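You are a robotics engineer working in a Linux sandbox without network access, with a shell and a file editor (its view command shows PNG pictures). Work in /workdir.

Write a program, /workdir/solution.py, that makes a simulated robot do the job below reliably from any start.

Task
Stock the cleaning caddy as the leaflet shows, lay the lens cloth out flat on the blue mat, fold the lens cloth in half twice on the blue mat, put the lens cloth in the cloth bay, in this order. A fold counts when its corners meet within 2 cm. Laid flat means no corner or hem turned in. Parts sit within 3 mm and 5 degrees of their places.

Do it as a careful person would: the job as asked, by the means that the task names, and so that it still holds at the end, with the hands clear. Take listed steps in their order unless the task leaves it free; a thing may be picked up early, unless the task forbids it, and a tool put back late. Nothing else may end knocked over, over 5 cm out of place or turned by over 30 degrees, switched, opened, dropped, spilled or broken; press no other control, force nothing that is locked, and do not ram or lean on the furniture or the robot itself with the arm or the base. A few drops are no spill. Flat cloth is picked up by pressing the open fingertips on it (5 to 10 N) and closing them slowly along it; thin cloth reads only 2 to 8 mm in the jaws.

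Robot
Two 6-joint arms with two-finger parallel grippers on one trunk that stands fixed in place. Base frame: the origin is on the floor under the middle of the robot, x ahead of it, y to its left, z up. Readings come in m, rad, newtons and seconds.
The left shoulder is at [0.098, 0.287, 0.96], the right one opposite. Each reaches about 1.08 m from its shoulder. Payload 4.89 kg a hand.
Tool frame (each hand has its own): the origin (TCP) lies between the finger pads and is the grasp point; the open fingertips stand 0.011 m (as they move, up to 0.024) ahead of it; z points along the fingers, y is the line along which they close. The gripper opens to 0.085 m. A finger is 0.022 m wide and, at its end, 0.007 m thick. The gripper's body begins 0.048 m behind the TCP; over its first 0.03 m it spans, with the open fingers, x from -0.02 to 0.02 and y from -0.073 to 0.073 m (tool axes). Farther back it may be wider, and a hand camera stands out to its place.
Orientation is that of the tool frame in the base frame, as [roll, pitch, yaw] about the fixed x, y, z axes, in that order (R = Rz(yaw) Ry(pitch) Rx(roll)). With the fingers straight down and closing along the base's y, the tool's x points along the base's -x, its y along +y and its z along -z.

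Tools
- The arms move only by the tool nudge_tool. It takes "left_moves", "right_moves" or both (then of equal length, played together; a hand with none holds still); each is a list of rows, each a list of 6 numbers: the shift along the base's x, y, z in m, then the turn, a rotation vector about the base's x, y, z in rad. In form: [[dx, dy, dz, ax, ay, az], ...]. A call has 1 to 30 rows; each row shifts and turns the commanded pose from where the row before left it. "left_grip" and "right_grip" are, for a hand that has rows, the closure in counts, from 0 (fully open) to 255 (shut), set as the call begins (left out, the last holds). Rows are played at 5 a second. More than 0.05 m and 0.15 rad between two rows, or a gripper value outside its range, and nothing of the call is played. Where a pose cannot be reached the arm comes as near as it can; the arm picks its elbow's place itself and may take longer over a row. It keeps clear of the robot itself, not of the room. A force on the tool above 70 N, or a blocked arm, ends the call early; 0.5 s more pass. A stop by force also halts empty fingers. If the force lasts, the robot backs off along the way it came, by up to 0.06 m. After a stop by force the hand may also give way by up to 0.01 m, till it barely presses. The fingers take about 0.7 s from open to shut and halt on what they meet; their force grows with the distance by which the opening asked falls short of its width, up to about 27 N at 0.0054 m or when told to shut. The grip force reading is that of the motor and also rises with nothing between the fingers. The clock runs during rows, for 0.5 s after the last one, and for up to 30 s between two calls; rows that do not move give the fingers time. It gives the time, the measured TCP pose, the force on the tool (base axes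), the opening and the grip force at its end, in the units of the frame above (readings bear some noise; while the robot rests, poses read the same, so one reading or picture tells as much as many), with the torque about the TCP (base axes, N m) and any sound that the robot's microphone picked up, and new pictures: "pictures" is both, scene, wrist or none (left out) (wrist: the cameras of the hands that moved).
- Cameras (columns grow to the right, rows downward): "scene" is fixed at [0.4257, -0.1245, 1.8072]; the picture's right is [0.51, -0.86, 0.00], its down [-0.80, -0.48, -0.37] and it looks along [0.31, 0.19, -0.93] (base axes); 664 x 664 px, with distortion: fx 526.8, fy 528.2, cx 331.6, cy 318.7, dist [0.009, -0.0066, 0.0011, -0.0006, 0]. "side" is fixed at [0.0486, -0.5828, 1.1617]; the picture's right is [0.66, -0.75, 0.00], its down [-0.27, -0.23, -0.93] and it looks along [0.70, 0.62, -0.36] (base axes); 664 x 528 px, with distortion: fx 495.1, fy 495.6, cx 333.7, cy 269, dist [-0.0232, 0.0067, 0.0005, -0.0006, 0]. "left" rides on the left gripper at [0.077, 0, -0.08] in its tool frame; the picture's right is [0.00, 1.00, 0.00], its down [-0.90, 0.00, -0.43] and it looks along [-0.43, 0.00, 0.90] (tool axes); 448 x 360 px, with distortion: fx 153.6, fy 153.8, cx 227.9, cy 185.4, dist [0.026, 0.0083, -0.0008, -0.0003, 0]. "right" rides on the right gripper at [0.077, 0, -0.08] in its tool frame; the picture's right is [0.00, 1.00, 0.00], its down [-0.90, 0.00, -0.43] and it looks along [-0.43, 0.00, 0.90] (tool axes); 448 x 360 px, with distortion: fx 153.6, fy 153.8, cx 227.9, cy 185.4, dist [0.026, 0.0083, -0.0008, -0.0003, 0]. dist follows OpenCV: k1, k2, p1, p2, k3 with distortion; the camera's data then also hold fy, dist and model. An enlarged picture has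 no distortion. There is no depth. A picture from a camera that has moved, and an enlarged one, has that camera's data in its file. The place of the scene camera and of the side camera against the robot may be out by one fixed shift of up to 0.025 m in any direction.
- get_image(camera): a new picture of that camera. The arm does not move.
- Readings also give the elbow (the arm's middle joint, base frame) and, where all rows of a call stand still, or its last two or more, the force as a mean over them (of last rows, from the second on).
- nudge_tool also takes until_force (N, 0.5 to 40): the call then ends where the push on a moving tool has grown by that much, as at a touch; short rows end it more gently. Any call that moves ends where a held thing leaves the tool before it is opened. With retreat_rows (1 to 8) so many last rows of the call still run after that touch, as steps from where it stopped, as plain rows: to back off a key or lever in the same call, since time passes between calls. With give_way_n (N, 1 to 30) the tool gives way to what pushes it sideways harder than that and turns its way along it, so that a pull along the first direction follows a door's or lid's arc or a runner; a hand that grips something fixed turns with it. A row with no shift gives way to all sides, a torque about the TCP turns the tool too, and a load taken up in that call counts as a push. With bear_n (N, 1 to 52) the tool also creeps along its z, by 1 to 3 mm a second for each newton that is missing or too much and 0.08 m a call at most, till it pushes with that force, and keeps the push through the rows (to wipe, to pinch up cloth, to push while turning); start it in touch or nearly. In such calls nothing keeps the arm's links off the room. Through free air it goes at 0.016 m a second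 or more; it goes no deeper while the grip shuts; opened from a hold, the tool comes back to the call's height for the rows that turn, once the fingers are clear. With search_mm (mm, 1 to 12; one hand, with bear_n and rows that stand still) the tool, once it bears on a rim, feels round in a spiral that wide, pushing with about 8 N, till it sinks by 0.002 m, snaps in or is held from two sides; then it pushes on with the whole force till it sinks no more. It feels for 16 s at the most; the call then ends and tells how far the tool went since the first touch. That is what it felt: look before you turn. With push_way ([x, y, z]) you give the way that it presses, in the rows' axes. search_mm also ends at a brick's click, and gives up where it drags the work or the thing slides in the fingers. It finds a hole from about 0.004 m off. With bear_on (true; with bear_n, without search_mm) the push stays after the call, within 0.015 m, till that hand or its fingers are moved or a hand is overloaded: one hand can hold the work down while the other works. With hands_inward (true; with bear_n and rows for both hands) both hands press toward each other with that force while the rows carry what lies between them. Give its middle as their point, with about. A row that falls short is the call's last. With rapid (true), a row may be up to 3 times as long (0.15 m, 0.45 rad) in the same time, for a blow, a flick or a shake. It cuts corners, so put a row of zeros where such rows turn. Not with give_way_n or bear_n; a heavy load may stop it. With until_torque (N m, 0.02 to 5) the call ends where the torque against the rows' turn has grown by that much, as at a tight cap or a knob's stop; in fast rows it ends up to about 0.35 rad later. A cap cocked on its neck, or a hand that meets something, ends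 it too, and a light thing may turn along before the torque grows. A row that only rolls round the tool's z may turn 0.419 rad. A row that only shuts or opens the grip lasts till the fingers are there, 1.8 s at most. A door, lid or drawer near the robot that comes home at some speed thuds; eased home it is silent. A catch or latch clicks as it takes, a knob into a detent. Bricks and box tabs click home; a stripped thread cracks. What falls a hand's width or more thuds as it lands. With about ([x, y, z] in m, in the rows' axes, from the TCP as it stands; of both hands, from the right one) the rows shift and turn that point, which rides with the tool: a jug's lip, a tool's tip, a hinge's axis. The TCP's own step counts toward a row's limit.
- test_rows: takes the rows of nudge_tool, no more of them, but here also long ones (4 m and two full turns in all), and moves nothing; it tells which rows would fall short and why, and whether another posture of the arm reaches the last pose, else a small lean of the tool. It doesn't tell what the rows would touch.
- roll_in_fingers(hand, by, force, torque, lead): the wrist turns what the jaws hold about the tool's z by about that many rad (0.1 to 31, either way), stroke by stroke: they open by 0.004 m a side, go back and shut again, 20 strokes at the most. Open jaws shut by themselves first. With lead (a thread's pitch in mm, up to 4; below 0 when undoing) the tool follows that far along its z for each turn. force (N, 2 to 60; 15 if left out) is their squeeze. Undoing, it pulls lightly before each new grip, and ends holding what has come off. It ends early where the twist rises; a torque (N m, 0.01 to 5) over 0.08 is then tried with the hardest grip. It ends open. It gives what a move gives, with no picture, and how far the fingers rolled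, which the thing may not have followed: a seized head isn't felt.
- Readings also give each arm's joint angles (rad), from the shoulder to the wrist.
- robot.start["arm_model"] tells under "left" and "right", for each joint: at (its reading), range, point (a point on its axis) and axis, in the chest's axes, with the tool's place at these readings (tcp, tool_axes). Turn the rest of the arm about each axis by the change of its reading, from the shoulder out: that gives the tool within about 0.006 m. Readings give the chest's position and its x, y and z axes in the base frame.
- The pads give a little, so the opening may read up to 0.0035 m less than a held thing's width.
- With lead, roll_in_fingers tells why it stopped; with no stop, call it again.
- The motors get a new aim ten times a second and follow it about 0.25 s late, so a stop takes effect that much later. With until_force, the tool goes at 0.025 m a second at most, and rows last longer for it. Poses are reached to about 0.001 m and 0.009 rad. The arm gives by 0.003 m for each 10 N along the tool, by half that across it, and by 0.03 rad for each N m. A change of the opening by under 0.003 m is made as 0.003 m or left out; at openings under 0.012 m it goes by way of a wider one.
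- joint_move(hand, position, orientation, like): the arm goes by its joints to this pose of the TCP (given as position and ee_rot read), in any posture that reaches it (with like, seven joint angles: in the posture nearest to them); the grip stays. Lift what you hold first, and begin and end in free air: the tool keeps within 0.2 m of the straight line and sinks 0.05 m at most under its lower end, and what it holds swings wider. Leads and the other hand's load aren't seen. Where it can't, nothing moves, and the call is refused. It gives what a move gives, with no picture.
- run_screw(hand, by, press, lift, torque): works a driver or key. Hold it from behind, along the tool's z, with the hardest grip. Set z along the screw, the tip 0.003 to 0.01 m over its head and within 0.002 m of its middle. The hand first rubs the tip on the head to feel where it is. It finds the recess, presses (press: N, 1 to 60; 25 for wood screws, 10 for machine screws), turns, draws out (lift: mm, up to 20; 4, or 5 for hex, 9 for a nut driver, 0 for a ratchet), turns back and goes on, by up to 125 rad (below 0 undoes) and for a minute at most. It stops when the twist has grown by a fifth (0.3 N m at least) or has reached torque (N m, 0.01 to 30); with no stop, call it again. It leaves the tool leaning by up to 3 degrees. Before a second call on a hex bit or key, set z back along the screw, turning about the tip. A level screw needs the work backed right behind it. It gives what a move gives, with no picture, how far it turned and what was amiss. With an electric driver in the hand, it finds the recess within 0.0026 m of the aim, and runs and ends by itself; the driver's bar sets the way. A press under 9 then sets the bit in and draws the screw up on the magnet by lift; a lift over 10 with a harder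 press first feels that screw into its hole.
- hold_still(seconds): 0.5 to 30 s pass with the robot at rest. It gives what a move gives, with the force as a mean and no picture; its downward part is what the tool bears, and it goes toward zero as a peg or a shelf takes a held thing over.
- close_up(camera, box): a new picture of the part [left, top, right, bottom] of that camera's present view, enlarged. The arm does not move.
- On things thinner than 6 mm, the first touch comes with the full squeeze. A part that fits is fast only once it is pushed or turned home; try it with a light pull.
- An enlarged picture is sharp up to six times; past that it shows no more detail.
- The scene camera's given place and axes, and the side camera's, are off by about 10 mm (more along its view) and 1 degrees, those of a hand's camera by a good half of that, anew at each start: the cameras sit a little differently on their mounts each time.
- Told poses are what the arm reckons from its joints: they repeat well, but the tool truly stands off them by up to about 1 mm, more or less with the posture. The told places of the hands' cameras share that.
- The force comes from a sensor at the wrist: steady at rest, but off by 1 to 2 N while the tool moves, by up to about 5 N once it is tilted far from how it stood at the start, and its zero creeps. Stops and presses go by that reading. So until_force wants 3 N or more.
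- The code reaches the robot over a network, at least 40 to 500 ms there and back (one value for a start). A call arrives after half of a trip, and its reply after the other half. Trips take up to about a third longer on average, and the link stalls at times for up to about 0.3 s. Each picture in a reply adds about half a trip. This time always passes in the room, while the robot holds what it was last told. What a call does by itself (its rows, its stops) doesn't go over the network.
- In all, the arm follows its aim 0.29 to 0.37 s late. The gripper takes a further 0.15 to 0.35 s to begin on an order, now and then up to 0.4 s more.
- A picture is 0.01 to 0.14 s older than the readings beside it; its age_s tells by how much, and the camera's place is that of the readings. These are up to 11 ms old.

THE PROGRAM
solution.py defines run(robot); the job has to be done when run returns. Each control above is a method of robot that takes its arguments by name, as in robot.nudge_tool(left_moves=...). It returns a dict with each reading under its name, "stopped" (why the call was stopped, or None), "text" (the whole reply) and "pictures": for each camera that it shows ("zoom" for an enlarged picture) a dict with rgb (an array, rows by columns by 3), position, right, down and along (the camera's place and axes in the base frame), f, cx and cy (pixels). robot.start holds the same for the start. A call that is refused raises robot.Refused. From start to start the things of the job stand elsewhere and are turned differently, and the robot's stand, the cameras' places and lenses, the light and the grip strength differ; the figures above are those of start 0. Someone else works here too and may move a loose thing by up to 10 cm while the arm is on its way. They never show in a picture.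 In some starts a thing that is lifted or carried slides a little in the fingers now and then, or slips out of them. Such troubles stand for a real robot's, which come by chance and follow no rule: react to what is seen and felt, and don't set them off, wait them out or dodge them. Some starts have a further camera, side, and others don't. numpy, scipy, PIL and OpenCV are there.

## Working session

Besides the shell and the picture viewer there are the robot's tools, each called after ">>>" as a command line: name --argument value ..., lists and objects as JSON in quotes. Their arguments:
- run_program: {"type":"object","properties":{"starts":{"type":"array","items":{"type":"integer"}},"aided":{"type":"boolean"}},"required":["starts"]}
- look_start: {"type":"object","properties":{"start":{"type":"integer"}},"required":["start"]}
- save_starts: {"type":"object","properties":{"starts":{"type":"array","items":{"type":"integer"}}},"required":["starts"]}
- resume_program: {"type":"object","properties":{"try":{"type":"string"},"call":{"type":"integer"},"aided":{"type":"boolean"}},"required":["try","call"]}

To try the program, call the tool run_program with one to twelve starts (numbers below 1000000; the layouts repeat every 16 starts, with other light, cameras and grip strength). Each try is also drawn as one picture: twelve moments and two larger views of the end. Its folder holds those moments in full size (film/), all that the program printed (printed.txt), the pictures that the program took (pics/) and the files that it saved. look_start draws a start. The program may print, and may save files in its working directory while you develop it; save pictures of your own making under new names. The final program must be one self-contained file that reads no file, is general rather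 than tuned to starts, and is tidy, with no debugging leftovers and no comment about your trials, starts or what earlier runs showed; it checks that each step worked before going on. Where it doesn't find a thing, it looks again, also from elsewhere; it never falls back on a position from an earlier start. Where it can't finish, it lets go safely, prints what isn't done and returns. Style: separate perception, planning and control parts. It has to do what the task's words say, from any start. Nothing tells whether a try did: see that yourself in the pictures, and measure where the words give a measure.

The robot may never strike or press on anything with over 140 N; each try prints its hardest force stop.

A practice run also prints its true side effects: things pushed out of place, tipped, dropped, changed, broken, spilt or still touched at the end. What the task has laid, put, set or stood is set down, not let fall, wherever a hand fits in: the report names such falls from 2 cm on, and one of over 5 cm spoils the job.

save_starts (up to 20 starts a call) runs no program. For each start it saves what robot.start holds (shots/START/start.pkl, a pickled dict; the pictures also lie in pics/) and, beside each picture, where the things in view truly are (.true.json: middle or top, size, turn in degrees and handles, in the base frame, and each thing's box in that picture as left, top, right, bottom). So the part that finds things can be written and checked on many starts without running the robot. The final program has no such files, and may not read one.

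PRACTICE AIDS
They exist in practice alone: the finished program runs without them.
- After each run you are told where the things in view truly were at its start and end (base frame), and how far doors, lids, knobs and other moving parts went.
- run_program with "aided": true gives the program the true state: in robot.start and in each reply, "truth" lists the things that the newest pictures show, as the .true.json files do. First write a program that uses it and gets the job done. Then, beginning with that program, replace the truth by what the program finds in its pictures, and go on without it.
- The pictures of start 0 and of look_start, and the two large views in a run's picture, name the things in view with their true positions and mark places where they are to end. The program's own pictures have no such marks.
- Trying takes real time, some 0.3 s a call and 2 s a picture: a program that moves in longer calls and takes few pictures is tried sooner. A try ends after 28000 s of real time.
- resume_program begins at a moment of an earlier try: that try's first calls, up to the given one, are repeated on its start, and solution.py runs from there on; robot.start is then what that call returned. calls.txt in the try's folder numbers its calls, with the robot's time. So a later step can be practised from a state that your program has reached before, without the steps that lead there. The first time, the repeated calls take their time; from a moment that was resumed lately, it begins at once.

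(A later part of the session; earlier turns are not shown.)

```bash
cd /workdir && cat src/n_stock.py && cat dev/dbg.py dev/e16.py dev/e18.py dev/views.py
```

```text
# ---------------------------------------------------------------- planning: taking and placing the parts

HEADROOM = 0.018    # under a carried part


def hand_points(opening):
    """Points on the outside of a hand, in the tool frame."""
    tip, half = TIP - tip_setback(opening), opening / 2
    sections = np.array([(0.011, half + 0.008, tip), (0.011, half + 0.014, tip - 0.016), (0.014, half + 0.022, tip - 0.037),
                         (0.020, min(half + 0.04, 0.073), -0.035), (0.020, 0.060 + half * 0.3, -0.048), (0.040, 0.06, -0.08)])
    sections = np.vstack([sections, (sections[1:] + sections[:-1]) / 2])
    points = [section * (i, j, 1) for section in sections for i in (-1, 0, 1) for j in (-1, 1)]
    points += [(x, y, tip) for x in (-0.011, 0.011) for y in (-half, half)]
    points += [(x, y, z) for x, z in ((-0.02, -0.048), (0.02, -0.048), (-0.04, -0.08), (0.045, -0.07)) for y in (-0.03, 0, 0.03)]
    points += [(x, y, -0.062) for x in (0.06, 0.08, 0.10) for y in (-0.025, 0, 0.025)]
    return np.vstack([points] + [circle(0, 0, radius, z, 10) for radius, z in ((0.045, -0.115), (0.05, -0.15), (0.06, -0.19))])


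def hand_clearance(pose, opening, obstacles):
    points = pose.position + hand_points(opening) @ pose.axes.T
    return min((part.distance(points).min() for part in obstacles), default=1.0)


class Relief:
    """The height of all that lies and stands on the bench, on a grid. Each shape is the corners of a convex thing."""
    CELL = 0.004

    def __init__(self, mat, shapes):
        self.mat, self.origin = mat, mat[:2] - [0.5, 1.0]
        self.heights = np.full((250, 520), mat[3] - MAT_THICKNESS, np.float32)
        for points in sorted(shapes, key=lambda points: points[:, 2].max()):
            cv2.fillConvexPoly(self.heights, cv2.convexHull(self.cells(points)[:, ::-1].copy()), float(points[:, 2].max()))
        self.heights = cv2.dilate(self.heights, np.ones((3, 3)))

    def cells(self, points):
        cells = np.rint((points[..., :2] - self.origin) / self.CELL).astype(np.int32)
        return np.clip(cells, 0, np.array(self.heights.shape, np.int32) - 1)

    def lack(self, points):
        """How far a set of points must rise to be clear of it all."""
        cells = self.cells(points)
        return (self.heights[cells[..., 0], cells[..., 1]] - points[..., 2]).max(axis=-1)

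    def clears(self, hand, pose, opening):
        balls, radii = arm_balls(hand, pose)
        return max(self.lack(pose.position + hand_points(opening)[6:] @ pose.axes.T), self.lack(balls - np.outer(radii, UP)) + 0.015) < 0


def pitched(position, yaw, pitch):
    """A pose leant about the line along which the fingers close; above 0 the camera comes underneath."""
    return Pose(np.asarray(position, float), yaw, leaning(-heading(yaw), pitch))


def pitch_of(pose):
    return pose.lean @ leaning(-heading(pose.yaw), 1.0)


def holding(kind, foot, yaw, pitch):
    """The pose that holds an upright part with its foot at a point."""
    pose = pitched(foot + UP * (kind.grip_height + 0.010 + FINGER / 2 * abs(np.sin(pitch))), yaw, pitch)
    return pose.shifted(-(TIP - tip_setback(kind.grip_width) - 0.010) * pose.axes[:, 2])


def standing_up(held, foot, yaw):
    """The pose in which a part, given in the tool frame, stands upright with its foot at a point."""
    pose = pitched(foot, yaw, np.arctan2(-held.axes[0, 2], -held.axes[2, 2]))
    return pose.shifted(-pose.axes @ held.foot)


@dataclass
class Transfer:
    grip: Pose
    width: float
    put_yaw: float = None   # None: the part is to be stood up on the bench first


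def plan_transfer(hand, part, seat, obstacles):
    """The turns of the hand that take an upright part and set it down at a seat with the most room, or None."""
    kind, plans = part.kind, []

    def options(place, pitch, play):
        yaws = arm_bearing(hand, place.foot) + np.linspace(-2.8, 2.8, 41)
        if kind.length:
            yaws = [usable_yaw(hand, place.foot, bearing(place.axes[:, 1]) + half) for half in (0, np.pi)]
        poses = [holding(kind, place.foot, yaw, pitch) for yaw in yaws]
        return [(pose, hand_clearance(pose, kind.grip_width + 2 * play, obstacles)) for pose in poses
                if in_reach(hand, pose.raised(0.11))]

    for pitch in (0.0, 0.25, -0.25, 0.5, -0.5):
        if plans and abs(pitch) > 0.3:
            break
        for (take, room_a), (put, room_b) in product(options(part, pitch, 0.007), options(seat, pitch, 0.004)):
            room = min(room_a, 0.015) + min(room_b, 0.012) + 3 * min(room_a, room_b, 0.004)
            effort = 0.0012 * (abs(put.yaw - take.yaw) + 0.5 * abs(put.yaw)) + 0.015 * abs(pitch)
            plans.append((room - effort, Transfer(take, kind.grip_width, put.yaw)))
    return max(plans, key=lambda plan: plan[0])[1] if plans else None


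def plan_pick_up(hand, part, obstacles, relief):
    """A grip across a fallen part: leant toward its top, so that it can be stood up, or else from straight above."""
    kind, toward_top = part.kind, bearing(part.axes[:, 2])
    width = kind.length if kind.length and abs(part.axes[2, 0]) > 0.7 else 2 * kind.radius
    waist = part.foot + 0.45 * kind.height * part.axes[:, 2]
    floor = part.bottom
    for half, pitch in ((np.pi, 0.6), (0, -1.0), (np.pi, 0.0), (0, 0.0), (np.pi, 0.3), (np.pi, -0.3), (0, 0.3), (0, -0.3)):
        pose = pitched(waist, usable_yaw(hand, waist, toward_top + half), pitch)
        lowest = (pose.position + hand_points(width) @ pose.axes.T)[:, 2].min()
        away = UP - pose.axes[:, 2]
        pose = pose.shifted(away / away[2] * max(0.0, floor + 0.002 - lowest))
        if (in_reach(hand, pose.raised(0.12)) and hand_clearance(pose, width + 0.012, obstacles) > 0.002
                and (abs(pitch) < 0.5 or relief.clears(hand, pose.raised(0.004), width + 0.012))):
            return Transfer(pose, width)
    return None


def plan_set_down(hand, held, now, spots, relief):
    """The pose that stands a held part on the nearest of some spots; if the grip forbids that, lays it there."""
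    stands = abs(pitch_of(standing_up(held, now.position, 0.0))) < 1.25
    for spot in spots:
        if stands:
            yaws = sorted(arm_bearing(hand, spot) + np.linspace(-2.8, 2.8, 15), key=lambda yaw: abs(yaw - now.yaw))
            poses = [standing_up(held, spot, yaw) for yaw in yaws]
        else:
            part = held.carried(now)
            turning = bearing(arm_root(hand) - spot) - bearing(part.axes[:, 2])
            height = now.position[2] - part.bottom
            poses = [pitched(spot + UP * height, usable_yaw(hand, spot, now.yaw + turning + off), pitch_of(now))
                     for off in (0, 0.5, -0.5)]
        for pose in poses:
            if in_reach(hand, pose.raised(0.1)) and relief.clears(hand, pose.raised(0.004), 0.07):
                return pose
    return None


def cheapest_path(costs, first, last):
    """The cells of a grid that lead from one cell to another at the least cost."""
    cells = np.arange(costs.size).reshape(costs.shape)
    pairs = ((cells[1:], cells[:-1], 1.0), (cells[:, 1:], cells[:, :-1], 1.0),
             (cells[1:, 1:], cells[:-1, :-1], 1.41), (cells[1:, :-1], cells[:-1, 1:], 1.41))
    graph = sum(csr_matrix((length * (costs.flat[a.ravel()] + costs.flat[b.ravel()]), (a.ravel(), b.ravel())), (costs.size,) * 2)
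                for a, b, length in pairs)
    following = csgraph.dijkstra(graph, False, cells[tuple(last)], True)[1]
    path = [cells[tuple(first)]]
    while following[path[-1]] >= 0:
        path.append(following[path[-1]])
    return np.column_stack(np.unravel_index(path, costs.shape))


def carry_way(hand, held, width, start, goal, relief):
    """Poses from over one pose to over another. They lead round things where they can, and keep off the bench's edge."""
    load = np.vstack([hand_points(width), held.skin(0.012)[0][::3], held.ring(0, held.kind.radius)])

    def turned(share):
        return pitched(np.zeros(3), start.yaw + share * (goal.yaw - start.yaw),
                       pitch_of(start) + share * (pitch_of(goal) - pitch_of(start)))

    ends, cell = np.array([start.position, goal.position]) * [1, 1, 0], 0.01
    corner = ends.min(axis=0) - [0.12, 0.08, 0]
    counts = (np.ptp(ends, axis=0)[:2] + [0.24, 0.16]) // cell + 1
    grid = corner + cell * np.stack(np.meshgrid(*map(np.arange, counts), [0], indexing="ij"), axis=-1)[:, :, 0]
    needs = np.max([relief.lack(grid[:, :, None] + load @ turned(share).axes.T) for share in (0, 0.5, 1)], axis=0)
    costs = (1 + 70 * (needs - needs.min()) + 900 * np.maximum(-0.1 - local(grid, relief.mat)[..., 0], 0) ** 2
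             + 300 * np.maximum(norm((grid - arm_root(hand))[..., :2]) - 0.89, 0))
    cells = cheapest_path(costs, *np.rint((ends - corner)[:, :2] / cell).astype(int))
    path = uniform_filter1d(np.vstack([ends[[0, 0]], grid[tuple(cells.T)], ends[[1, 1]]]), 3, axis=0, mode="nearest")
    lengths = np.r_[0, np.cumsum(norm(np.diff(path, axis=0)))]
    turning = np.hypot(goal.yaw - start.yaw, pitch_of(goal) - pitch_of(start))
    shares = np.linspace(0, 1, 4 * int(max(lengths[-1] / 0.025, turning / 0.13)) + 5)
    poses = [turned(share).shifted([np.interp(share * lengths[-1], lengths, c) for c in path.T]) for share in shares]
    needs = maximum_filter1d([relief.lack(pose.position + load @ pose.axes.T) for pose in poses], 9)
    return [pose.raised(need + HEADROOM) for pose, need in zip(poses[::4], needs[::4])]


# ---------------------------------------------------------------- planning: moving the caddy

CADDY_GRIPS = (     # place in the caddy's frame, turn of the hand against it, width, opening
    ((0.028, 0.040), 0.0, 0.0235, 0.038),
    ((0.0, -0.163), 0.0, 0.004, 0.026),
    ((0.098, -0.015), np.pi / 2, 0.004, 0.026),
    ((-0.098, -0.015), np.pi / 2, 0.004, 0.026),
)


def caddy_gap(pose, points):
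    """How far the nearest of some points lies outside the caddy's footprint."""
    outside = abs(local(points, pose)[:, :2]) - np.array(CADDY) / 2
    return np.where(outside.max(axis=1) > 0, norm(np.maximum(outside, 0)), outside.max(axis=1)).min()


def stocking_place(mat, occupied):
    """A pose on the mat, wells toward the parts, where the left hand reaches them best."""
    best = None
    for x, y, yaw in product(np.arange(-0.11, 0.01, 0.02), np.arange(-0.14, 0.03, 0.02), np.arange(-0.1, 0.35, 0.1)):
        pose = np.array([*placed([x, y, 0], mat)[:2], mat[2] + yaw])
        if caddy_gap(pose, occupied) < 0.035 or local(placed(rectangle(0, 0, CADDY, 0), pose), mat)[:, 0].min() < -0.215:
            continue
        wells = placed([(*kind.well, 0) for kind in KINDS], pose)
        cost = max(0.86, norm(wells[:, :2] - arm_root("left")[:2]).max()) + 0.05 * abs(yaw) + 0.05 * abs(y + 0.03)
        if best is None or cost < best[0]:
            best = cost, pose


def caddy_route(start, goal, mat):
    """Poses that take the caddy to a goal; a wide turn is made where there is room for it, beside the mat's middle."""
    turning = wrap(goal[2] - start[2])
    stops = [start, np.array([*goal[:2], start[2] + turning])]
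    if abs(turning) > 0.5:
        x, y = local(at(start, 0), mat)[:2]
        spot = placed([np.clip(x, -0.06, 0.0), np.clip(y, -0.3, -0.17), 0], mat)[:2]
        stops[1:1] = [np.array([*spot, start[2]]), np.array([*spot, start[2] + turning])]
    return [a + (b - a) * share for a, b in zip(stops, stops[1:])
            for share in np.linspace(0, 1, int(max(norm((b - a)[:2]) / 0.03, abs(b[2] - a[2]) / 0.12)) + 2)[1:]]


def plan_drag(hand, caddy, route, filled, obstacles):
    """The grip on the caddy that follows most of the route with the least twist on the fingers.

    Gives the hand's poses from the grip on, the width held and the opening, or None.
    """
    plans = []
    for (spot, twist, width, opening), half in product(CADDY_GRIPS, (0, np.pi)):
        tip = caddy.point(*spot, 0.020)
        first = tips_at(hand, tip, usable_yaw(hand, tip, caddy.pose[2] + twist + half), level=True)
        if not in_reach(hand, first) or hand_clearance(first, opening, obstacles) < 0.004 or (width > 0.01) == bool(filled):
            continue
        poses = [first]
        for pose in route:
            turned = about_z(pose[2] - caddy.pose[2])
            step = Pose(placed(local(first.position, caddy.pose), pose), first.yaw + pose[2] - caddy.pose[2], turned @ first.lean)
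            if not in_reach(hand, step):
                break
            poses.append(step)
        way = local(at(route[-1], 0), caddy.pose)
        lever = np.array([-spot[0], 0.055 - spot[1], 0])
        twisting = abs(np.cross(lever, unit(way))[2]) + norm(lever) * min(1.0, abs(route[-1][2] - caddy.pose[2]))
        plans.append((len(poses) / len(route) - 2 * twisting - 0.01 * abs(first.yaw), poses, width, opening))
    return max(plans, key=lambda plan: plan[0])[1:] if plans else None


import builtins, os, pickle, time
np.set_printoptions(precision=4, suppress=True, linewidth=170)
_log=open('log.txt','w')
def log(*a): builtins.print(*a,file=_log,flush=True)
def variant(): return int(os.getcwd().split('start')[-1].split('_')[0])//16
TRUTH={}; CLOCK=[0,0]
class Spy:
    def __init__(s,r): s._r=r; s.start=r.start; s.Refused=r.Refused; s._n(r.start)
    def _n(s,x):
        for t in x.get('truth') or []: TRUTH[t['name']]=t
        if 'clock' in x: CLOCK[0]=x['clock']
        if x.get('stopped'): log('   [%d %.0f] stopped:'%(CLOCK[1],CLOCK[0]),x['stopped'][:150])
        s.text=x.get('text','')
        if 'short' in s.text and not x.get('stopped'): log('   [%d] text:'%CLOCK[1],s.text[:400].replace('\n',' '))
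        return x
    def __getattr__(s,n):
        f=getattr(s._r,n)
        def g(**k): CLOCK[1]+=1; return s._n(f(**k))
        return g
def own(): return np.array(TRUTH['lens cloth']['own_corners'])
def cl(tag=''):
    t=TRUTH['lens cloth']; log('[%d %.0f]'%(CLOCK[1],CLOCK[0]),tag,'cloth',t['own_corners'],t.get('lies_open'),t.get('top_z'))
def save(name,v): cv2.imwrite(name+'.png',v.rgb[:,:,::-1].astype(np.uint8))
def topview(v,P,rad,z=0.744,n=500):
    a=np.linspace(rad,-rad,n); X,Y=np.meshgrid(P[0]+a,P[1]+a,indexing='ij')
    return v.sample(v.pixel(np.stack([X,Y,X*0+z],-1))).astype(np.uint8)
def top(b,name,P,rad=0.25):
    v=b.view('scene',P,rad*1.2); cl(name); cv2.imwrite(name+'.png',topview(v,P,rad)[:,:,::-1])
def wz(b,name,h='left'): save(name,b.view(h,b.tip(h),0.05))
def err(p,tag):
    t=TRUTH[p.kind.name]; log('[%d %.0f]'%(CLOCK[1],CLOCK[0]),tag,p.kind.name,'%.2f'%p.score,np.round((p.foot+p.axes[:,2]*p.kind.height/2-t['centre'])*1000,1),'tilt',t['tilt'])
def cad(b,tag,goal=None):
    t=TRUTH['cleaning caddy']; c=b.caddy
    log('[%d %.0f]'%(CLOCK[1],CLOCK[0]),tag,'caddy %.2f'%c.score,c.pose,'top %.4f'%c.top,'err',np.round((c.pose[:2]-t['centre'][:2])*1000,1),round(np.degrees(c.pose[2])-t['yaw'],1),goal)
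VIEWS=[]
_view=Body.view
def _v(self,camera,*a):
    v=_view(self,camera,*a); VIEWS.append((CLOCK[1],camera,v,dict(TRUTH))); return v
Body.view=_v
def dump(bench=None):
    out=[dict(call=c,camera=k,rgb=v.rgb.astype(np.uint8),position=v.told_place,right=v.told_axes[:,0],down=v.told_axes[:,1],along=v.told_axes[:,2],f=v.focal[0],fy=v.focal[1],cx=v.centre[0]+.5,cy=v.centre[1]+.5,dist=v.dist,mount=v.mount,hand=v.hand and (v.hand.position,v.hand.axes,v.hand.opening),truth=t) for c,k,v,t in VIEWS]
    pickle.dump(dict(views=out,mat=bench and bench.mat),open('views.pkl','wb'))
DN=[0,0,-1]; ZC=0.7445
def touch_pose(h,P,yaw,z,lean=(0,0,0)):
    p=tips_at(h,at(P,z),yaw,lean,level=True); return p.raised(0.011*np.sin(norm(p.lean)))
def pinch(b,G,w,force=7):
    b.move({h:[touch_pose(h,P,y,ZC+0.07,l),touch_pose(h,P,y,ZC+0.003-tip_setback(w),l)] for h,(P,y,l) in G.items()},{h:w for h in G})
    b.stay(G,5,bear_n=force,push_way=DN); b.stay(G,2,{h:0 for h in G},bear_n=force,push_way=DN); log('pinched',[(h,b.opening(h)) for h in G])
def taut(b,most,F=4):
    d=b.tip('left')-b.tip('right'); u=unit(d); n=int(min(30,(most-norm(d))/0.003))
    if n>0: b.shift({h:u*SIDE[h]*0.0015*n for h in HANDS},n,until_force=F)
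    s=norm(b.tip('left')-b.tip('right')); log('taut',s); return s
def pair(mid,a,sep,rel,lean=None,extra=np.zeros(3)):
    return {h:tips_at(h,np.array(mid)+SIDE[h]*heading(a)*sep/2,a+rel[h],(lean or {}).get(h,np.zeros(3))+extra) for h in HANDS}
def go(b,pairs,**k): return b.move({h:[p[h] for p in pairs] for h in HANDS},**k)
def run(robot):
    robot=Spy(robot); b=Body(robot); b.mounts['side']=np.zeros(6); b.first_views['side']=b.view('side'); M=np.array(TRUTH['blue mat']['top']); cl()
    C=own(); Lh=C[3]+0.149*unit(C[0]-C[3]); Rh=C[2]+0.149*unit(C[1]-C[2]); u=unit((Lh-Rh)*[1,1,0]); a=bearing(u); Z=np.zeros(3)
    rel={'left':-np.pi,'right':0}
    pinch(b,{'left':(Lh-u*0.016,a+rel['left'],Z),'right':(Rh+u*0.016,a+rel['right'],Z)},0.05)
    m=(b.tip('left')+b.tip('right'))/2; sep=norm(b.tip('left')-b.tip('right'))-0.003; L=0.13; H=0.742+L+0.03
    go(b,[pair(at(m,H),a,sep,rel)],step=0.02); sep=taut(b,sep+0.03)-0.005
    ln={'left':leaning([-1,0,0],0.35)}; d=np.array([0,-1.,0]); E=np.array([0.79,M[1]-0.07,0.742]); S=E-d*(L+0.03)
    go(b,[pair(at(m+(S-m)*k,H),a+(np.pi-a)*k,sep,rel,{'left':ln['left']*k}) for k in np.linspace(0.1,1,12)],step=0.03); a=np.pi
    go(b,[pair(p,a,sep,rel,ln) for p in (S+d*0.03+UP*(L-0.035),E-d*0.035+UP*0.03)],step=0.02)
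    go(b,[pair(E+UP*0.014,a,sep,rel,ln,leaning(d,0.3))],step=0.012,spin=0.08)
    b.stay(HANDS,2,{h:0.03 for h in HANDS})
    b.move({h:[b.pose(h).shifted(d*0.02+UP*0.02),b.pose(h).shifted(d*0.02+UP*0.1)] for h in HANDS},step=0.02)
    log(b.park(['left'])); log(robot.text[:300]); log(b.park(['right'])); top(b,'top1',M)
    C=own(); F=C.mean(0); Rr=np.array([F[0],F[1]-0.143,0.742]); a=np.pi/2
    pinch(b,{'left':(F-[0,0.02,0],a+rel['left'],Z),'right':(Rr+[0,0.016,0],a+rel['right'],Z)},0.05); wz(b,'f2a')
    m=(b.tip('left')+b.tip('right'))/2; sep=norm(b.tip('left')-b.tip('right'))-0.003; H=0.742+L+0.015
    go(b,[pair(at(m,H),a,sep,rel)],step=0.02); sep=taut(b,sep+0.03)-0.005
    d=np.array([-1.,0,0]); E=np.array([M[0]-0.07,M[1],0.742]); S=E-d*(L+0.03)
    go(b,[pair(p,a,sep,rel) for p in (at(S,H),S+d*0.03+UP*(L-0.035),E-d*0.035+UP*0.03)],step=0.02)
    go(b,[pair(E+UP*0.014,a,sep,rel,None,leaning(d,0.3))],step=0.012,spin=0.08)
    b.stay(HANDS,2,{h:0.035 for h in HANDS})
    b.move({h:[b.pose(h).shifted(d*0.02+UP*0.02),b.pose(h).shifted(d*0.02+UP*0.1)] for h in HANDS},step=0.02)
    log(b.park()); top(b,'top2',M)
    C=own(); F=C.mean(0); P=np.array([F[0]-0.145+0.035,F[1]-0.07,0.742]); log(P)
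    pinch(b,{'right':(P,np.pi/2,Z)},0.05); wz(b,'g','right')
    B=TRUTH['cloth bay']; E=np.array(B['top']); t=np.radians(B['yaw']); d=heading(t-np.pi/2); yaw=t; H=0.744+0.15
    log(b.move({'right':[tips_at('right',at(b.tip('right'),H+0.04),np.pi/2)]},step=0.02)); save('hang',b.view('side',b.tip('right')-UP*0.07,0.12)); cl('hang')
    d=-d; E=E+d*0.045; S=E-d*0.11
    log(b.move({'right':[tips_at('right',p,yaw) for p in (at(S,H+0.04),at(S,0.744+0.115),E-d*0.03+UP*0.04,E+UP*0.014)]},step=0.02))
    b.stay(['right'],2,{'right':0.035}); b.move({'right':[b.pose('right').raised(0.08)]},step=0.02); b.park(); top(b,'top3',E)
def run(robot):
    robot=Spy(robot); body=Body(robot); bench=Bench(body); n=int(os.getcwd().split('start')[-1]); rng=np.random.default_rng(n)
    try:
        bench.measure(); log(bench.mat,TRUTH['blue mat']['top'])
        if n<16: stock_caddy(body,bench)
        else:
            bench.look_for_caddy(); bench.look_for_heap(); bench.look_for_parts()
            occupied = np.vstack([bench.heap] + [part.ring(0, part.kind.radius) for part in bench.loose.values()])
            kind=KINDS[n%7]; g,_=take_part(body,bench,kind); R=bench.relief(); now=body.pose('left')
            spot=[s for s in bench.free_spots(now.position,R) if s[0]>bench.mat[0]-0.06 and s[1]>bench.mat[1]+0.1][0]
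            body.move({'left':[now.raised(0.11)]}); yaw=rng.uniform(-1.5,1.5)
            p=pitched(spot+UP*0.16,yaw,-0.85); body.move({'left':[p]},rest=1); g.holds()
            body.move({'left':[p.raised(spot[2]+0.003-g.held.carried(p).bottom)]},step=0.02); body.jaws({'left':0.075}); body.move({'left':[p]})
            bench.fallen.add(kind); bench.look_for_parts(); log('LAID',TRUTH[kind.name])
            occupied = np.vstack([bench.heap] + [points for part in bench.loose.values() for _,points in part.pieces()])
            move_caddy(body, bench, stocking_place(bench.mat, occupied), 0.02)
            stock_part(body,bench,kind)
    except Trouble as e: log('TROUBLE',e)
    finally: dump(bench)
import sys; sys.path.insert(0,'/workdir')
from lib import *
import pickle
np.set_printoptions(precision=4,suppress=True,linewidth=170)
def load(run):
    d=pickle.load(open(f'/workdir/runs/{run}/views.pkl','rb')); out=[]
    for v in d['views']:
        w=View(v,v['mount'],v['hand'] and HandState(*v['hand'])); w.call=v['call']; w.camera=v['camera']; w.truth=v['truth']; out.append(w)
    return out,d['mat']
def sheet(ims,cols,name,h=300):
    ims=[cv2.resize(np.ascontiguousarray(i).astype(np.uint8),(int(h*1.25),h),interpolation=cv2.INTER_AREA) for i in ims]
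    while len(ims)%cols: ims.append(ims[0]*0)
    cv2.imwrite('/workdir/v/'+name+'.png',np.vstack([np.hstack(ims[k:k+cols]) for k in range(0,len(ims),cols)])[:,:,::-1])
```

```bash
cd /workdir && cat dev/base.py
```

```text
import numpy as np, cv2, pickle, time
from scipy.spatial.transform import Rotation as Rot
np.set_printoptions(precision=4, suppress=True, linewidth=160)
UP=np.array([0,0,1.])
def rv(v): return Rot.from_rotvec(np.asarray(v,float)).as_matrix()
def logR(R): return Rot.from_matrix(R).as_rotvec()
RD=np.diag([-1.,1,-1])
def down(yaw=0.,tilt=0.,tdir=None):
    """fingers down; yaw about z (0: closing along y, camera toward the robot); tilt: fingers point toward azimuth tdir"""
    R=rv([0,0,yaw])@RD
    if tilt:
        a=yaw if tdir is None else tdir
        R=rv(np.array([np.sin(a),-np.cos(a),0])*tilt)@R
    return R
class Bot:
    def __init__(s,robot):
        s.r=robot; s.last=dict(robot.start); s.truth={}
        s.note(robot.start)
    def note(s,r):
        for t in r.get('truth',[]) or []: s.truth[t['name']]=t
        for k,v in r.items():
            if k.startswith(('left_','right_','clock')): s.last[k]=v
        return r
    def pos(s,h): return np.array(s.last[h+'_position'],float)
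    def R(s,h): return Rot.from_euler('xyz',s.last[h+'_ee_rot']).as_matrix()
    def F(s,h): return np.array(s.last[h+'_force'],float)
    def op(s,h): return s.last[h+'_opening']
    def nudge(s,**k): return s.note(s.r.nudge_tool(**k))
    def path(s,paths,step=0.045,astep=0.14,grip=None,hold=0,**kw):
        """paths: hand -> list of (p,R)"""
        n=len(next(iter(paths.values())))
        cur={h:(s.pos(h),s.R(h)) for h in paths}; rows={h:[] for h in paths}
        for i in range(n):
            d={}
            for h in paths:
                p,R=paths[h][i]; p=cur[h][0] if p is None else np.asarray(p,float); R=cur[h][1] if R is None else R
                d[h]=(p-cur[h][0],logR(R@cur[h][1].T)); cur[h]=(p,R)
            m=max(1,max(int(np.ceil(max(np.linalg.norm(a)/step,np.linalg.norm(b)/astep))) for a,b in d.values()))
            for h in paths: rows[h]+=[list(np.r_[d[h][0],d[h][1]]/m)]*m
        for h in paths: rows[h]+=[[0]*6]*hold
        N=len(next(iter(rows.values())))
        pics=kw.pop('pictures',None)
        for a in range(0,N,30):
            k={h+'_moves':[[float(x) for x in r] for r in rows[h][a:a+30]] for h in paths}
            if grip: k.update({h+'_grip':int(g) for h,g in grip.items()})
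            if pics and a+30>=N: k['pictures']=pics
            r=s.nudge(**k,**kw)
            if r['stopped']: print('stopped:',r['stopped']); break
        return r
    def go(s,h,p=None,R=None,grip=None,**kw):
        return s.path({h:[(p,R)]},grip=None if grip is None else {h:grip},**kw)
    def rel(s,h,d,**kw): return s.go(h,s.pos(h)+np.array(d),**kw)
    def grip(s,h,g,n=1,**kw): return s.nudge(**{h+'_moves':[[0]*6]*n,h+'_grip':int(g)},**kw)
    def pic(s,c): return s.note(s.r.get_image(camera=c))['pictures'][c]
    def zoom(s,c,box): return s.note(s.r.close_up(camera=c,box=[int(b) for b in box]))['pictures']['zoom']
    def st(s,h,tag=''): print(tag,h,'t',s.last['clock'],s.pos(h),'F',s.F(h),'op',s.op(h),'ff',s.last[h+'_finger_force'])
def proj(c,P):
    P=np.atleast_2d(P)-c['position']; z=P@c['along']; x=P@c['right']/z; y=P@c['down']/z
    if 'dist' in c:
        k1,k2,p1,p2,k3=c['dist']; r2=x*x+y*y; g=1+k1*r2+k2*r2*r2+k3*r2**3
        x,y=x*g+2*p1*x*y+p2*(r2+2*x*x),y*g+p1*(r2+2*y*y)+2*p2*x*y
    return np.c_[c['f']*x+c['cx'],c.get('fy',c['f'])*y+c['cy']]
def boxat(c,P,rad):
    u=proj(c,P)[0]; r=rad*c['f']/((np.array(P)-c['position'])@c['along']); H,W=c['rgb'].shape[:2]
    r=min(r,H/2-1); x=np.clip(u[0],r,W-r); y=np.clip(u[1],r,H-r)
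    return [x-r,y-r,x+r,y+r]
def counts(w): return int(np.clip(round(255*(1-w/0.085)),0,255))
import builtins
_log=open('log.txt','w')
def print(*a,**k): builtins.print(*a,file=_log,flush=True,**k)
def save(name,c): cv2.imwrite(name+'.png',c['rgb'][:,:,::-1])
def look(b,name,P,rad,cams=('scene','side')):
    ims=[]
    for c in cams:
        z=b.zoom(c,boxat(b.r.start['pictures'][c],P,rad))['rgb']; ims.append(cv2.resize(z,(int(z.shape[1]*400/z.shape[0]),400),interpolation=cv2.INTER_AREA))
    cv2.imwrite(name+'.png',np.hstack(ims)[:,:,::-1])
def cl(b,tag=''):
    t=b.truth['lens cloth']; print(tag,'cloth',t['own_corners'],{k:v for k,v in t.items() if k not in('own_corners','corners','name')})
def pinch(b,hs,force=7,pics=None):
    """hs: hands, each a little over the cloth"""
    for h in hs:
        b.rel(h,[0,0,-0.05],step=0.005,until_force=3)
        b.nudge(**{h+'_moves':[[0]*6]*2,'bear_n':force})
        b.nudge(**{h+'_moves':[[0]*6]*1,'bear_n':force,h+'_grip':255}); b.st(h,'pinched')
SIGN={'left':1,'right':-1}
def ik(h,p,R):
    """returns (stretch of the arm 0..1+, wrist roll, sine of wrist 2)"""
    s=SIGN[h]; base=np.array([0.06,0.42*s,0.96]); w2=np.asarray(p)-0.242*R[:,2]-base
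    r=np.hypot(*w2[:2]); a=np.arctan2(w2[1],w2[0])+s*np.arcsin(min(1,0.134/r))
    u=np.array([np.cos(a),np.sin(a),0]); n=np.array([-u[1],u[0],0])
    a5=np.cross(R[:,2],n); sn=np.linalg.norm(a5); a5/=sn
    w1=w2-0.1*a5
    roll=np.arctan2(np.cross(-a5,R[:,0])@R[:,2],-a5@R[:,0])
    return np.hypot(w1@u,w1[2])/0.817, roll, sn
def radial(h,p):
    d=np.asarray(p)[:2]-[0.06,0.42*SIGN[h]]; return np.arctan2(d[1],d[0])+SIGN[h]*np.arcsin(0.134/np.linalg.norm(d))
def own(b): return np.array(b.truth['lens cloth']['own_corners'])
import os
def variant(): return int(os.getcwd().split('start')[-1].split('_')[0])//16
def park(b): b.path({'left':[([0.42,0.5,1.05],down(0))],'right':[([0.42,-0.5,1.05],down(0))]})
def top(b,name,P=None,rad=0.27):
    P=b.truth['blue mat']['top'] if P is None else P
    z=b.zoom('scene',boxat(b.r.start['pictures']['scene'],P,rad)); cl(b,name)
    for i,u in enumerate(proj(z,own(b))): cv2.circle(z['rgb'],(int(u[0]),int(u[1])),3,(255,0,0),1)
    a=np.arctan2(z['right'][0],-z['right'][1]); H=z['rgb'].shape[0]
    cv2.imwrite(name+'.png',cv2.warpAffine(z['rgb'],cv2.getRotationMatrix2D((H/2,H/2),np.degrees(a),1),(H,H))[:,:,::-1])
def refresh(b): b.zoom('scene',[0,0,664,664])
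def hangB(b):
    A=own(b)[0]; P=A+[-0.02,-0.025,0]
    b.path({'right':[([0.55,-0.35,1.0],None)],'left':[([P[0],P[1],0.92],down(-0.8))]},grip={'left':counts(0.05)})
    b.go('left',[P[0],P[1],0.785]); pinch(b,['left'])
    H=np.array([0.75,0.0,1.22])
    b.path({'left':[([0.87,0.3,1.0],down(-0.3,0.4)),(H,down(radial('left',H),1.0))]},step=0.035,hold=5); refresh(b)
    C=own(b); T=C[np.argmin(C[:,2])]; R=down(radial('right',T),1.5)
    b.go('right',T+[0,0,0.015]-0.10*R[:,2],R,grip=0,pictures='wrist'); T=own(b)[np.argmin(C[:,2])]
    b.go('right',T+[0,0,0.015]+0.003*R[:,2],R,step=0.03); b.grip('right',255); b.st('right')
    b.path({'left':[([0.75,0.1,1.15],None)],'right':[([0.75,-0.05,1.12],None)]},step=0.03)
    b.grip('left',0); b.path({'left':[([0.62,0.35,1.15],None)],'right':[([0.75,-0.05,1.22],None)]},step=0.04,hold=3); refresh(b); cl(b,'hang')
def fit(h,p,yaw,t0=0.0,lim=0.975):
    for t in np.arange(t0,1.5,0.03):
        R=down(yaw,t,radial(h,p))
        if ik(h,p,R)[0]<lim: break
    return R
def wrap(a,half=np.pi): return (a+half)%(2*half)-half
def pinch_at(b,h,P,close_az,w=0.05,force=7,z=0.742):
    """close_az: azimuth of the closing line"""
    yaw=radial(h,P)+wrap(close_az-np.pi/2-radial(h,P),np.pi/2)
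    p=np.array([P[0],P[1],z+0.035]); R=fit(h,p,yaw)
    tilt=np.arccos(-R[2,2])
    if tilt>0.02: R=down(radial(h,P),tilt); yaw=radial(h,P)
    tip=np.array([P[0],P[1],z]); p=tip-0.023*R[:,2]+[0,0,0.011*np.sin(tilt)]
    b.path({h:[(p+[0,0,0.10],R),(p+[0,0,0.014],R)]},grip={h:counts(w)})
    b.rel(h,[0,0,-0.03],step=0.005,until_force=3)
    b.nudge(**{h+'_moves':[[0]*6]*2,'bear_n':force,h+'_grip':255,'push_way':[0,0,-1]}); b.st(h,'pinched tilt %.2f'%tilt)
    return yaw
def liftlay(b,yaws,sep,c,xe=0.66,x0=0.99):
    """yaws: the hands' yaws that put the held line along y"""
    def both(x,z,w): return {h:[(np.array([x,c+SIGN[h]*w/2,z]),fit(h,[x,c+SIGN[h]*w/2,z],yaws[h]))] for h in SIGN}
    b.path({h:[(b.pos(h)+[0,0,0.12],fit(h,b.pos(h)+[0,0,0.12],yaws[h]))] for h in SIGN},step=0.03)
    b.path(both(0.85,1.10,sep),step=0.035,hold=2); refresh(b); cl(b,'lifted'); b.st('left'); b.st('right')
    P={h:[] for h in SIGN}
    for x,z in [(x0,1.08),(x0,1.04)]+[(x0+(xe-x0)*k,1.04+(0.769-1.04)*min(1,k*1.05)) for k in np.linspace(0.1,1,10)]:
        for h,v in both(x,z,sep).items(): P[h]+=v
    b.path(P,step=0.03)
    b.path({h:[(None,None)] for h in SIGN},grip={h:counts(0.04) for h in SIGN},hold=2)
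    b.path({h:[(b.pos(h)+[0,0,0.1],None)] for h in SIGN})
TIP=0.023
def unit(v): v=np.asarray(v,float); return v/np.linalg.norm(v)
def az(v): return np.arctan2(v[1],v[0])
def tp(h,tip,yaw,t0=0.0,lim=0.975):
    """pose with the shut fingertips at tip"""
    tip=np.asarray(tip,float)
    for t in np.arange(t0,1.5,0.02):
        R=down(yaw,t,radial(h,tip)); p=tip-TIP*R[:,2]
        if ik(h,p,R)[0]<lim: break
    return p,R
def tip(b,h): return b.pos(h)+TIP*b.R(h)[:,2]
def yawfor(h,P,close_az): return radial(h,P)+wrap(close_az-np.pi/2-radial(h,P),np.pi/2)
def both(b,rows=1,**k): return b.nudge(left_moves=[[0]*6]*rows,right_moves=[[0]*6]*rows,**k)
def ff(b,h): return b.last[h+'_finger_force']
def pinch2(b,G,w,force=7,z=0.743):
    """G: hand -> (xy, yaw)"""
    b.path({h:[tp(h,[*P[:2],z+0.08],y),tp(h,[*P[:2],z+0.008],y)] for h,(P,y) in G.items()},grip={h:counts(w) for h in G})
    k={h+'_moves':[[0]*6]*2 for h in G}
    b.nudge(**k,bear_n=force,push_way=[0,0,-1])
    b.nudge(**k,bear_n=force,push_way=[0,0,-1],**{h+'_grip':255 for h in G})
    for h in G: b.st(h,'pinched')
def taut(b,most=0.30,F=4):
    d=tip(b,'left')-tip(b,'right'); u=unit(d); n=int(min(30,(most-np.linalg.norm(d))/0.003))
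    if n>0: b.nudge(left_moves=[[*(u*0.0015),0,0,0]]*n,right_moves=[[*(-u*0.0015),0,0,0]]*n,until_force=F)
    s=np.linalg.norm(tip(b,'left')-tip(b,'right')); print('taut',s,b.F('left'),b.F('right')); return s
def carry(b,yaws,sep,c,xz,**k):
    return b.path({h:[tp(h,[x,c+SIGN[h]*sep/2,z],yaws[h]) for x,z in xz] for h in SIGN},**k)
def side(b,name,P=None,rad=0.25):
    if 'side' in b.r.start['pictures']:
        P=(tip(b,'left')+tip(b,'right'))/2 if P is None else P
        save(name,b.zoom('side',boxat(b.r.start['pictures']['side'],P,rad)))
def round1(b,M,v=0):
    c=M[1]
    A,B=own(b)[:2]; P=A+np.array([-0.707,-0.707,0])*0.011
    b.path({'right':[([0.6,-0.2,1.0],None)],'left':[([P[0],P[1],0.92],down(0.785))]},grip={'left':counts(0.055)})
    b.go('left',[P[0],P[1],0.772],step=0.03)
    for w in (0.035,0.015,0): b.grip('left',counts(w))
    b.st('left')
    yr=pinch_at(b,'right',B+[-0.015,-0.005,0],np.pi/2+0.7,w=0.05,z=0.74); yaws={'left':0.785,'right':yr}
    b.path({h:[tp(h,tip(b,h)+[0,0,0.15],yaws[h])] for h in SIGN},step=0.03)
    carry(b,yaws,0.20,c,[(0.78,1.08),(M[0]-0.28,1.08)],step=0.035); sep=taut(b)-0.006
    side(b,'s1'); xe=M[0]+0.13
    carry(b,yaws,sep,c,[(M[0]-0.28,0.86),(M[0]-0.15,0.80),(xe,0.765),(xe,0.75)],step=0.03)
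    both(b,2,left_grip=counts(0.04),right_grip=counts(0.04))
    b.path({h:[tp(h,tip(b,h)+[0.01,0,0.1],yaws[h])] for h in SIGN})
ZC=0.7445
def short(w): return 0.011*(w/0.085)**2.7
def tp(h,tip,yaw,t0=0.0,lim=0.975,level=False):
    """pose with the shut fingertips at tip; level: lean about the closing line only"""
    tip=np.asarray(tip,float); a=radial(h,tip)
    if level: a=a+wrap(yaw-a,np.pi/2)
    for t in np.arange(t0,1.5,0.02):
        R=down(yaw,t,a); p=tip-TIP*R[:,2]
        if ik(h,p,R)[0]<lim: break
    return p,R
def low(h,P,yaw,z):
    p,R=tp(h,[P[0],P[1],z],yaw,level=True); return p+[0,0,0.011*np.hypot(*R[:2,2])],R
DN=[0,0,-1]
def rows(b,d,n,**k): return b.nudge(**{h+'_moves':[[*(np.asarray(d[h],float)/n),0,0,0]]*n for h in d},**k)
def pinch2(b,G,w,force=7,slack=None):
    """G: hand -> (xy, yaw)"""
    b.path({h:[low(h,P,y,ZC+0.07),low(h,P,y,ZC+0.003-short(w))] for h,(P,y) in G.items()},grip={h:counts(w) for h in G})
    O={h:np.zeros(3) for h in G}
    rows(b,O,5,bear_n=force,push_way=DN); f=[b.F(h)[2] for h in G]
    if slack: rows(b,slack,3,bear_n=force,push_way=DN)
    t=b.last['clock']; rows(b,O,2,bear_n=force,push_way=DN,**{h+'_grip':255 for h in G})
    print('pinched',np.array(f),'%.1f'%(b.last['clock']-t),[(b.op(h),ff(b,h)) for h in G],'tilt',np.array([np.arccos(-b.R(h)[2,2]) for h in G]))
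def grabAB(b):
    A,B=own(b)[:2]; P=A+np.array([-0.707,-0.707,0])*0.011
    b.path({'right':[([0.6,-0.2,1.0],None)],'left':[([P[0],P[1],0.92],down(0.785))]},grip={'left':counts(0.055)})
    b.go('left',[P[0],P[1],0.772],step=0.03)
    for w in (0.035,0.015,0): b.grip('left',counts(w))
    b.st('left')
    yr=pinch_at(b,'right',B+[-0.015,-0.005,0],np.pi/2+0.7,w=0.05,z=0.74); yaws={'left':0.785,'right':yr}
    b.path({h:[tp(h,tip(b,h)+[0,0,0.15],yaws[h])] for h in SIGN},step=0.03)
    return yaws,0.20
def grabend(b,s,style,w,m=0.010,m2=0.011):
    """s=+1: far corners"""
    C=own(b); K=C[np.argsort(-s*C[:,0])[:2]]; K=K[np.argsort(-K[:,1])]; G={}; out={}; slack={}
    e0=unit((K[1]-K[0])*[1,1,0]); n=-s*np.cross(UP,e0)
    for h,p in zip(('left','right'),K):
        e=e0*SIGN[h]; d=unit(e+n); a=w/2+m
        P,cz,o={'par':(p+n*a+e*m2,az(n),-n),'perp':(p+e*a+n*m2,az(e),-e),'diag':(p+d*(w/2+m+0.011),az(d)+np.pi/2,-d*0),'tip':(p+d*(a+0.008),az(d),-d)}[style]
        y=yawfor(h,P,cz)
        if style=='par': y=-SIGN[h]*np.pi/2+wrap(y-np.pi/2,np.pi/2)
        G[h]=(P,y); out[h]=o*w/2; slack[h]=e*abs(e@[np.cos(cz),np.sin(cz),0])*w/2
    pinch2(b,G,w,slack=None if style=='par' else slack)
    turn=wrap(az(tip(b,'left')-tip(b,'right'))-np.pi/2); yaws={h:G[h][1]-turn for h in G}
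    sep=np.linalg.norm(tip(b,'left')-tip(b,'right'))-0.004
    b.path({h:[tp(h,tip(b,h)+[0,0,0.06],G[h][1])] for h in SIGN},step=0.03)
    return yaws,sep,{h:rv([0,0,-turn])@out[h] for h in out}
def lay(b,M,s,yaws,sep,tag,w=0.04,out=None,xe=None,shake=0):
    """s=+1: forward"""
    c=M[1]; xe=M[0]-0.025+s*0.125 if xe is None else xe; x0=xe-s*0.32
    carry(b,yaws,sep,c,[(M[0]-0.03,1.08)],step=0.035); sep=taut(b)-0.006
    for i in range(shake): b.nudge(**{h+'_moves':[[0.05,0,0,0,0,0],[-0.1,0,0,0,0,0],[0.1,0,0,0,0,0],[-0.05,0,0,0,0,0]] for h in SIGN},rapid=True)
    side(b,'s'+tag,(tip(b,'left')+tip(b,'right'))/2-[0,0,0.15])
    carry(b,yaws,sep,c,[(x0,1.07),(x0+s*0.03,1.01),(xe-s*0.07,0.785),(xe,0.757)],step=0.03)
    b.path({h:[low(h,[xe,c+SIGN[h]*sep/2],yaws[h],ZC+0.002)] for h in SIGN}); O={h:np.zeros(3) for h in SIGN}
    g=dict(left_grip=counts(w),right_grip=counts(w))
    if out:
        rows(b,O,4,bear_n=5,push_way=DN); rows(b,O,4,bear_n=5,push_way=DN,**g)
        rows(b,out,4,bear_n=4,push_way=DN)
    else: rows(b,O,2,**g)
    b.path({h:[tp(h,tip(b,h)+[0,0,0.1],yaws[h])] for h in SIGN})
    park(b); top(b,'top'+tag)
def wz(b,name,h='left'): save(name,b.zoom(h,[148,165,308,293]))
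def grabpar(b,s,w,m,m2=0.011,tag=''):
    for k in range(3):
        C=own(b); K=C[np.argsort(-s*C[:,0])[:2]]; K=K[np.argsort(-K[:,1])]; G={}
        e0=unit((K[1]-K[0])*[1,1,0]); n=-s*np.cross(UP,e0)
        for h,p in zip(('left','right'),K): G[h]=(p+n*(w/2+m)+e0*SIGN[h]*m2,-SIGN[h]*np.pi/2+wrap(az(n),np.pi/2))
        pinch2(b,G,w); wz(b,tag+'a')
        b.path({h:[tp(h,tip(b,h)+[0,0,0.02],G[h][1])] for h in SIGN},step=0.02)
        if min(b.op(h) for h in G)>0.0012: break
        print('retry',[(b.op(h),ff(b,h)) for h in G]); both(b,2,left_grip=counts(w),right_grip=counts(w)); b.path({h:[(b.pos(h)+[0,0,0.1],None)] for h in SIGN},pictures='wrist'); m+=0.004; m2+=0.003
    turn=wrap(az(tip(b,'left')-tip(b,'right'))-np.pi/2); yaws={h:G[h][1]-turn for h in G}
    return yaws,np.linalg.norm(tip(b,'left')-tip(b,'right'))-0.004
def laypar(b,M,s,yaws,sep,tag,w=0.04,back=0.0,tilt=0.0,drag=0.02,force=4):
    c=M[1]+0.02; xe=M[0]-0.035+s*0.115; x0=xe-s*0.32
    carry(b,yaws,sep,c,[(tip(b,'left')[0],0.85),(M[0]-0.03,1.07)],step=0.035); sep=taut(b)-0.006; wz(b,tag+'b')
    carry(b,yaws,sep,c,[(x0,1.06),(x0+s*0.03,1.00),(xe-s*0.05,0.785),(xe+s*back,0.768)],step=0.03); wz(b,tag+'c')
    O={h:np.zeros(3) for h in SIGN}; T={h:np.array([xe,c+SIGN[h]*sep/2,ZC+0.001]) for h in SIGN}
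    b.path({h:[tp(h,T[h],yaws[h])] for h in SIGN},step=0.008)
    if tilt: b.path({h:[(T[h]+[0,0,0.007*tilt]-TIP*down(yaws[h],tilt,np.pi*(s>0))[:,2],down(yaws[h],tilt,np.pi*(s>0)))] for h in SIGN},astep=0.08)
    rows(b,O,4,bear_n=force,push_way=DN); wz(b,tag+'d')
    rows(b,O,5,bear_n=force,push_way=DN,left_grip=counts(w),right_grip=counts(w)); wz(b,tag+'e')
    if drag: rows(b,{h:[s*drag,0,0] for h in SIGN},4,bear_n=force,push_way=DN)
    b.path({h:[(b.pos(h)+[0,0,0.03],None)] for h in SIGN}); wz(b,tag+'f')
    b.path({h:[(b.pos(h)+[0,0,0.08],None)] for h in SIGN})
    park(b); top(b,'top'+tag); C=own(b); print('sides',np.linalg.norm(C-np.roll(C,1,0),axis=1))
def lean(h,T,yaw,tilt,d):
    """shut tips at T, hand leaning toward d"""
    R=down(yaw,tilt,az(-np.asarray(d))); return np.asarray(T)-TIP*R[:,2],R
def line(b,yaws,sep,a,pts,**k):
    """hands on a line of azimuth a (right -> left) through the middles pts"""
    u=np.array([np.cos(a),np.sin(a),0])
    return b.path({h:[tp(h,np.array(p)+SIGN[h]*u*sep/2,yaws[h]) for p in pts] for h in SIGN},**k)
def turnto(b,yaws,sep,a1,mid):
    a0=az(tip(b,'left')-tip(b,'right')); m0=(tip(b,'left')+tip(b,'right'))/2; da=wrap(a1-a0); n=max(1,int(abs(da)/0.13)+1); P={h:[] for h in SIGN}
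    for k in np.arange(1,n+1)/n:
        u=np.array([np.cos(a0+k*da),np.sin(a0+k*da),0])
        for h in SIGN: P[h].append(tp(h,m0+(np.array(mid)-m0)*k+SIGN[h]*u*sep/2,yaws[h]+k*da))
    b.path(P,step=0.03); return {h:yaws[h]+da for h in SIGN}
def fold(b,PL,PR,yaws,a,end,d,L,tag,w=0.04,tilt=0.3,zr=0.008):
    """pinch at PL, PR; lay along d with the crease's middle at end"""
    pinch2(b,{'left':(PL,yaws['left']),'right':(PR,yaws['right'])},w); wz(b,tag+'a')
    m=(tip(b,'left')+tip(b,'right'))/2; sep=np.linalg.norm(tip(b,'left')-tip(b,'right'))-0.003; a0=az(tip(b,'left')-tip(b,'right'))
    H=0.742+L+0.015; line(b,yaws,sep,a0,[[m[0],m[1],H]],step=0.02); print('lifted',[(b.op(h),ff(b,h)) for h in SIGN]); sep=taut(b,sep+0.03)-0.005
    d=np.array(d,float); E=np.array([end[0],end[1],0.742]); S=E-d*(L+0.03)
    yaws=turnto(b,yaws,sep,a,[S[0],S[1],H]); side(b,tag+'s',S+[0,0,0.08],0.15); refresh(b); cl(b,'hang')
    line(b,yaws,sep,a,[S+d*0.03+UP*(L-0.035),E-d*0.035+UP*0.03],step=0.02)
    u=np.array([np.cos(a),np.sin(a),0])
    b.path({h:[lean(h,E+SIGN[h]*u*sep/2+UP*(zr+0.007*tilt),yaws[h],tilt,d)] for h in SIGN},step=0.012,astep=0.08); wz(b,tag+'d')
    both(b,2,left_grip=counts(0.03),right_grip=counts(0.03)); wz(b,tag+'e')
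    b.path({h:[(b.pos(h)+d*0.02+UP*0.02,None),(b.pos(h)+d*0.02+UP*0.1,None)] for h in SIGN},step=0.02)
_pinch2=pinch2
def pinch2(b,G,w,force=7,slack=None):
    _pinch2(b,G,w,force,slack)
    for k in range(3):
        bad={h:G[h] for h in G if b.op(h)<0.0016}
        if not bad: return
        w+=0.008; O={h:np.zeros(3) for h in bad}
        b.path({h:[(b.pos(h)+[0,0,0.008],None)] for h in bad}); rows(b,O,2,**{h+'_grip':counts(w) for h in bad})
        b.path({h:[low(h,P,y,ZC+0.003-short(w))] for h,(P,y) in bad.items()})
        rows(b,O,5,bear_n=force+2,push_way=DN); rows(b,O,2,bear_n=force+2,push_way=DN,**{h+'_grip':255 for h in bad})
        print('again',[(h,b.op(h),ff(b,h)) for h in bad])
```

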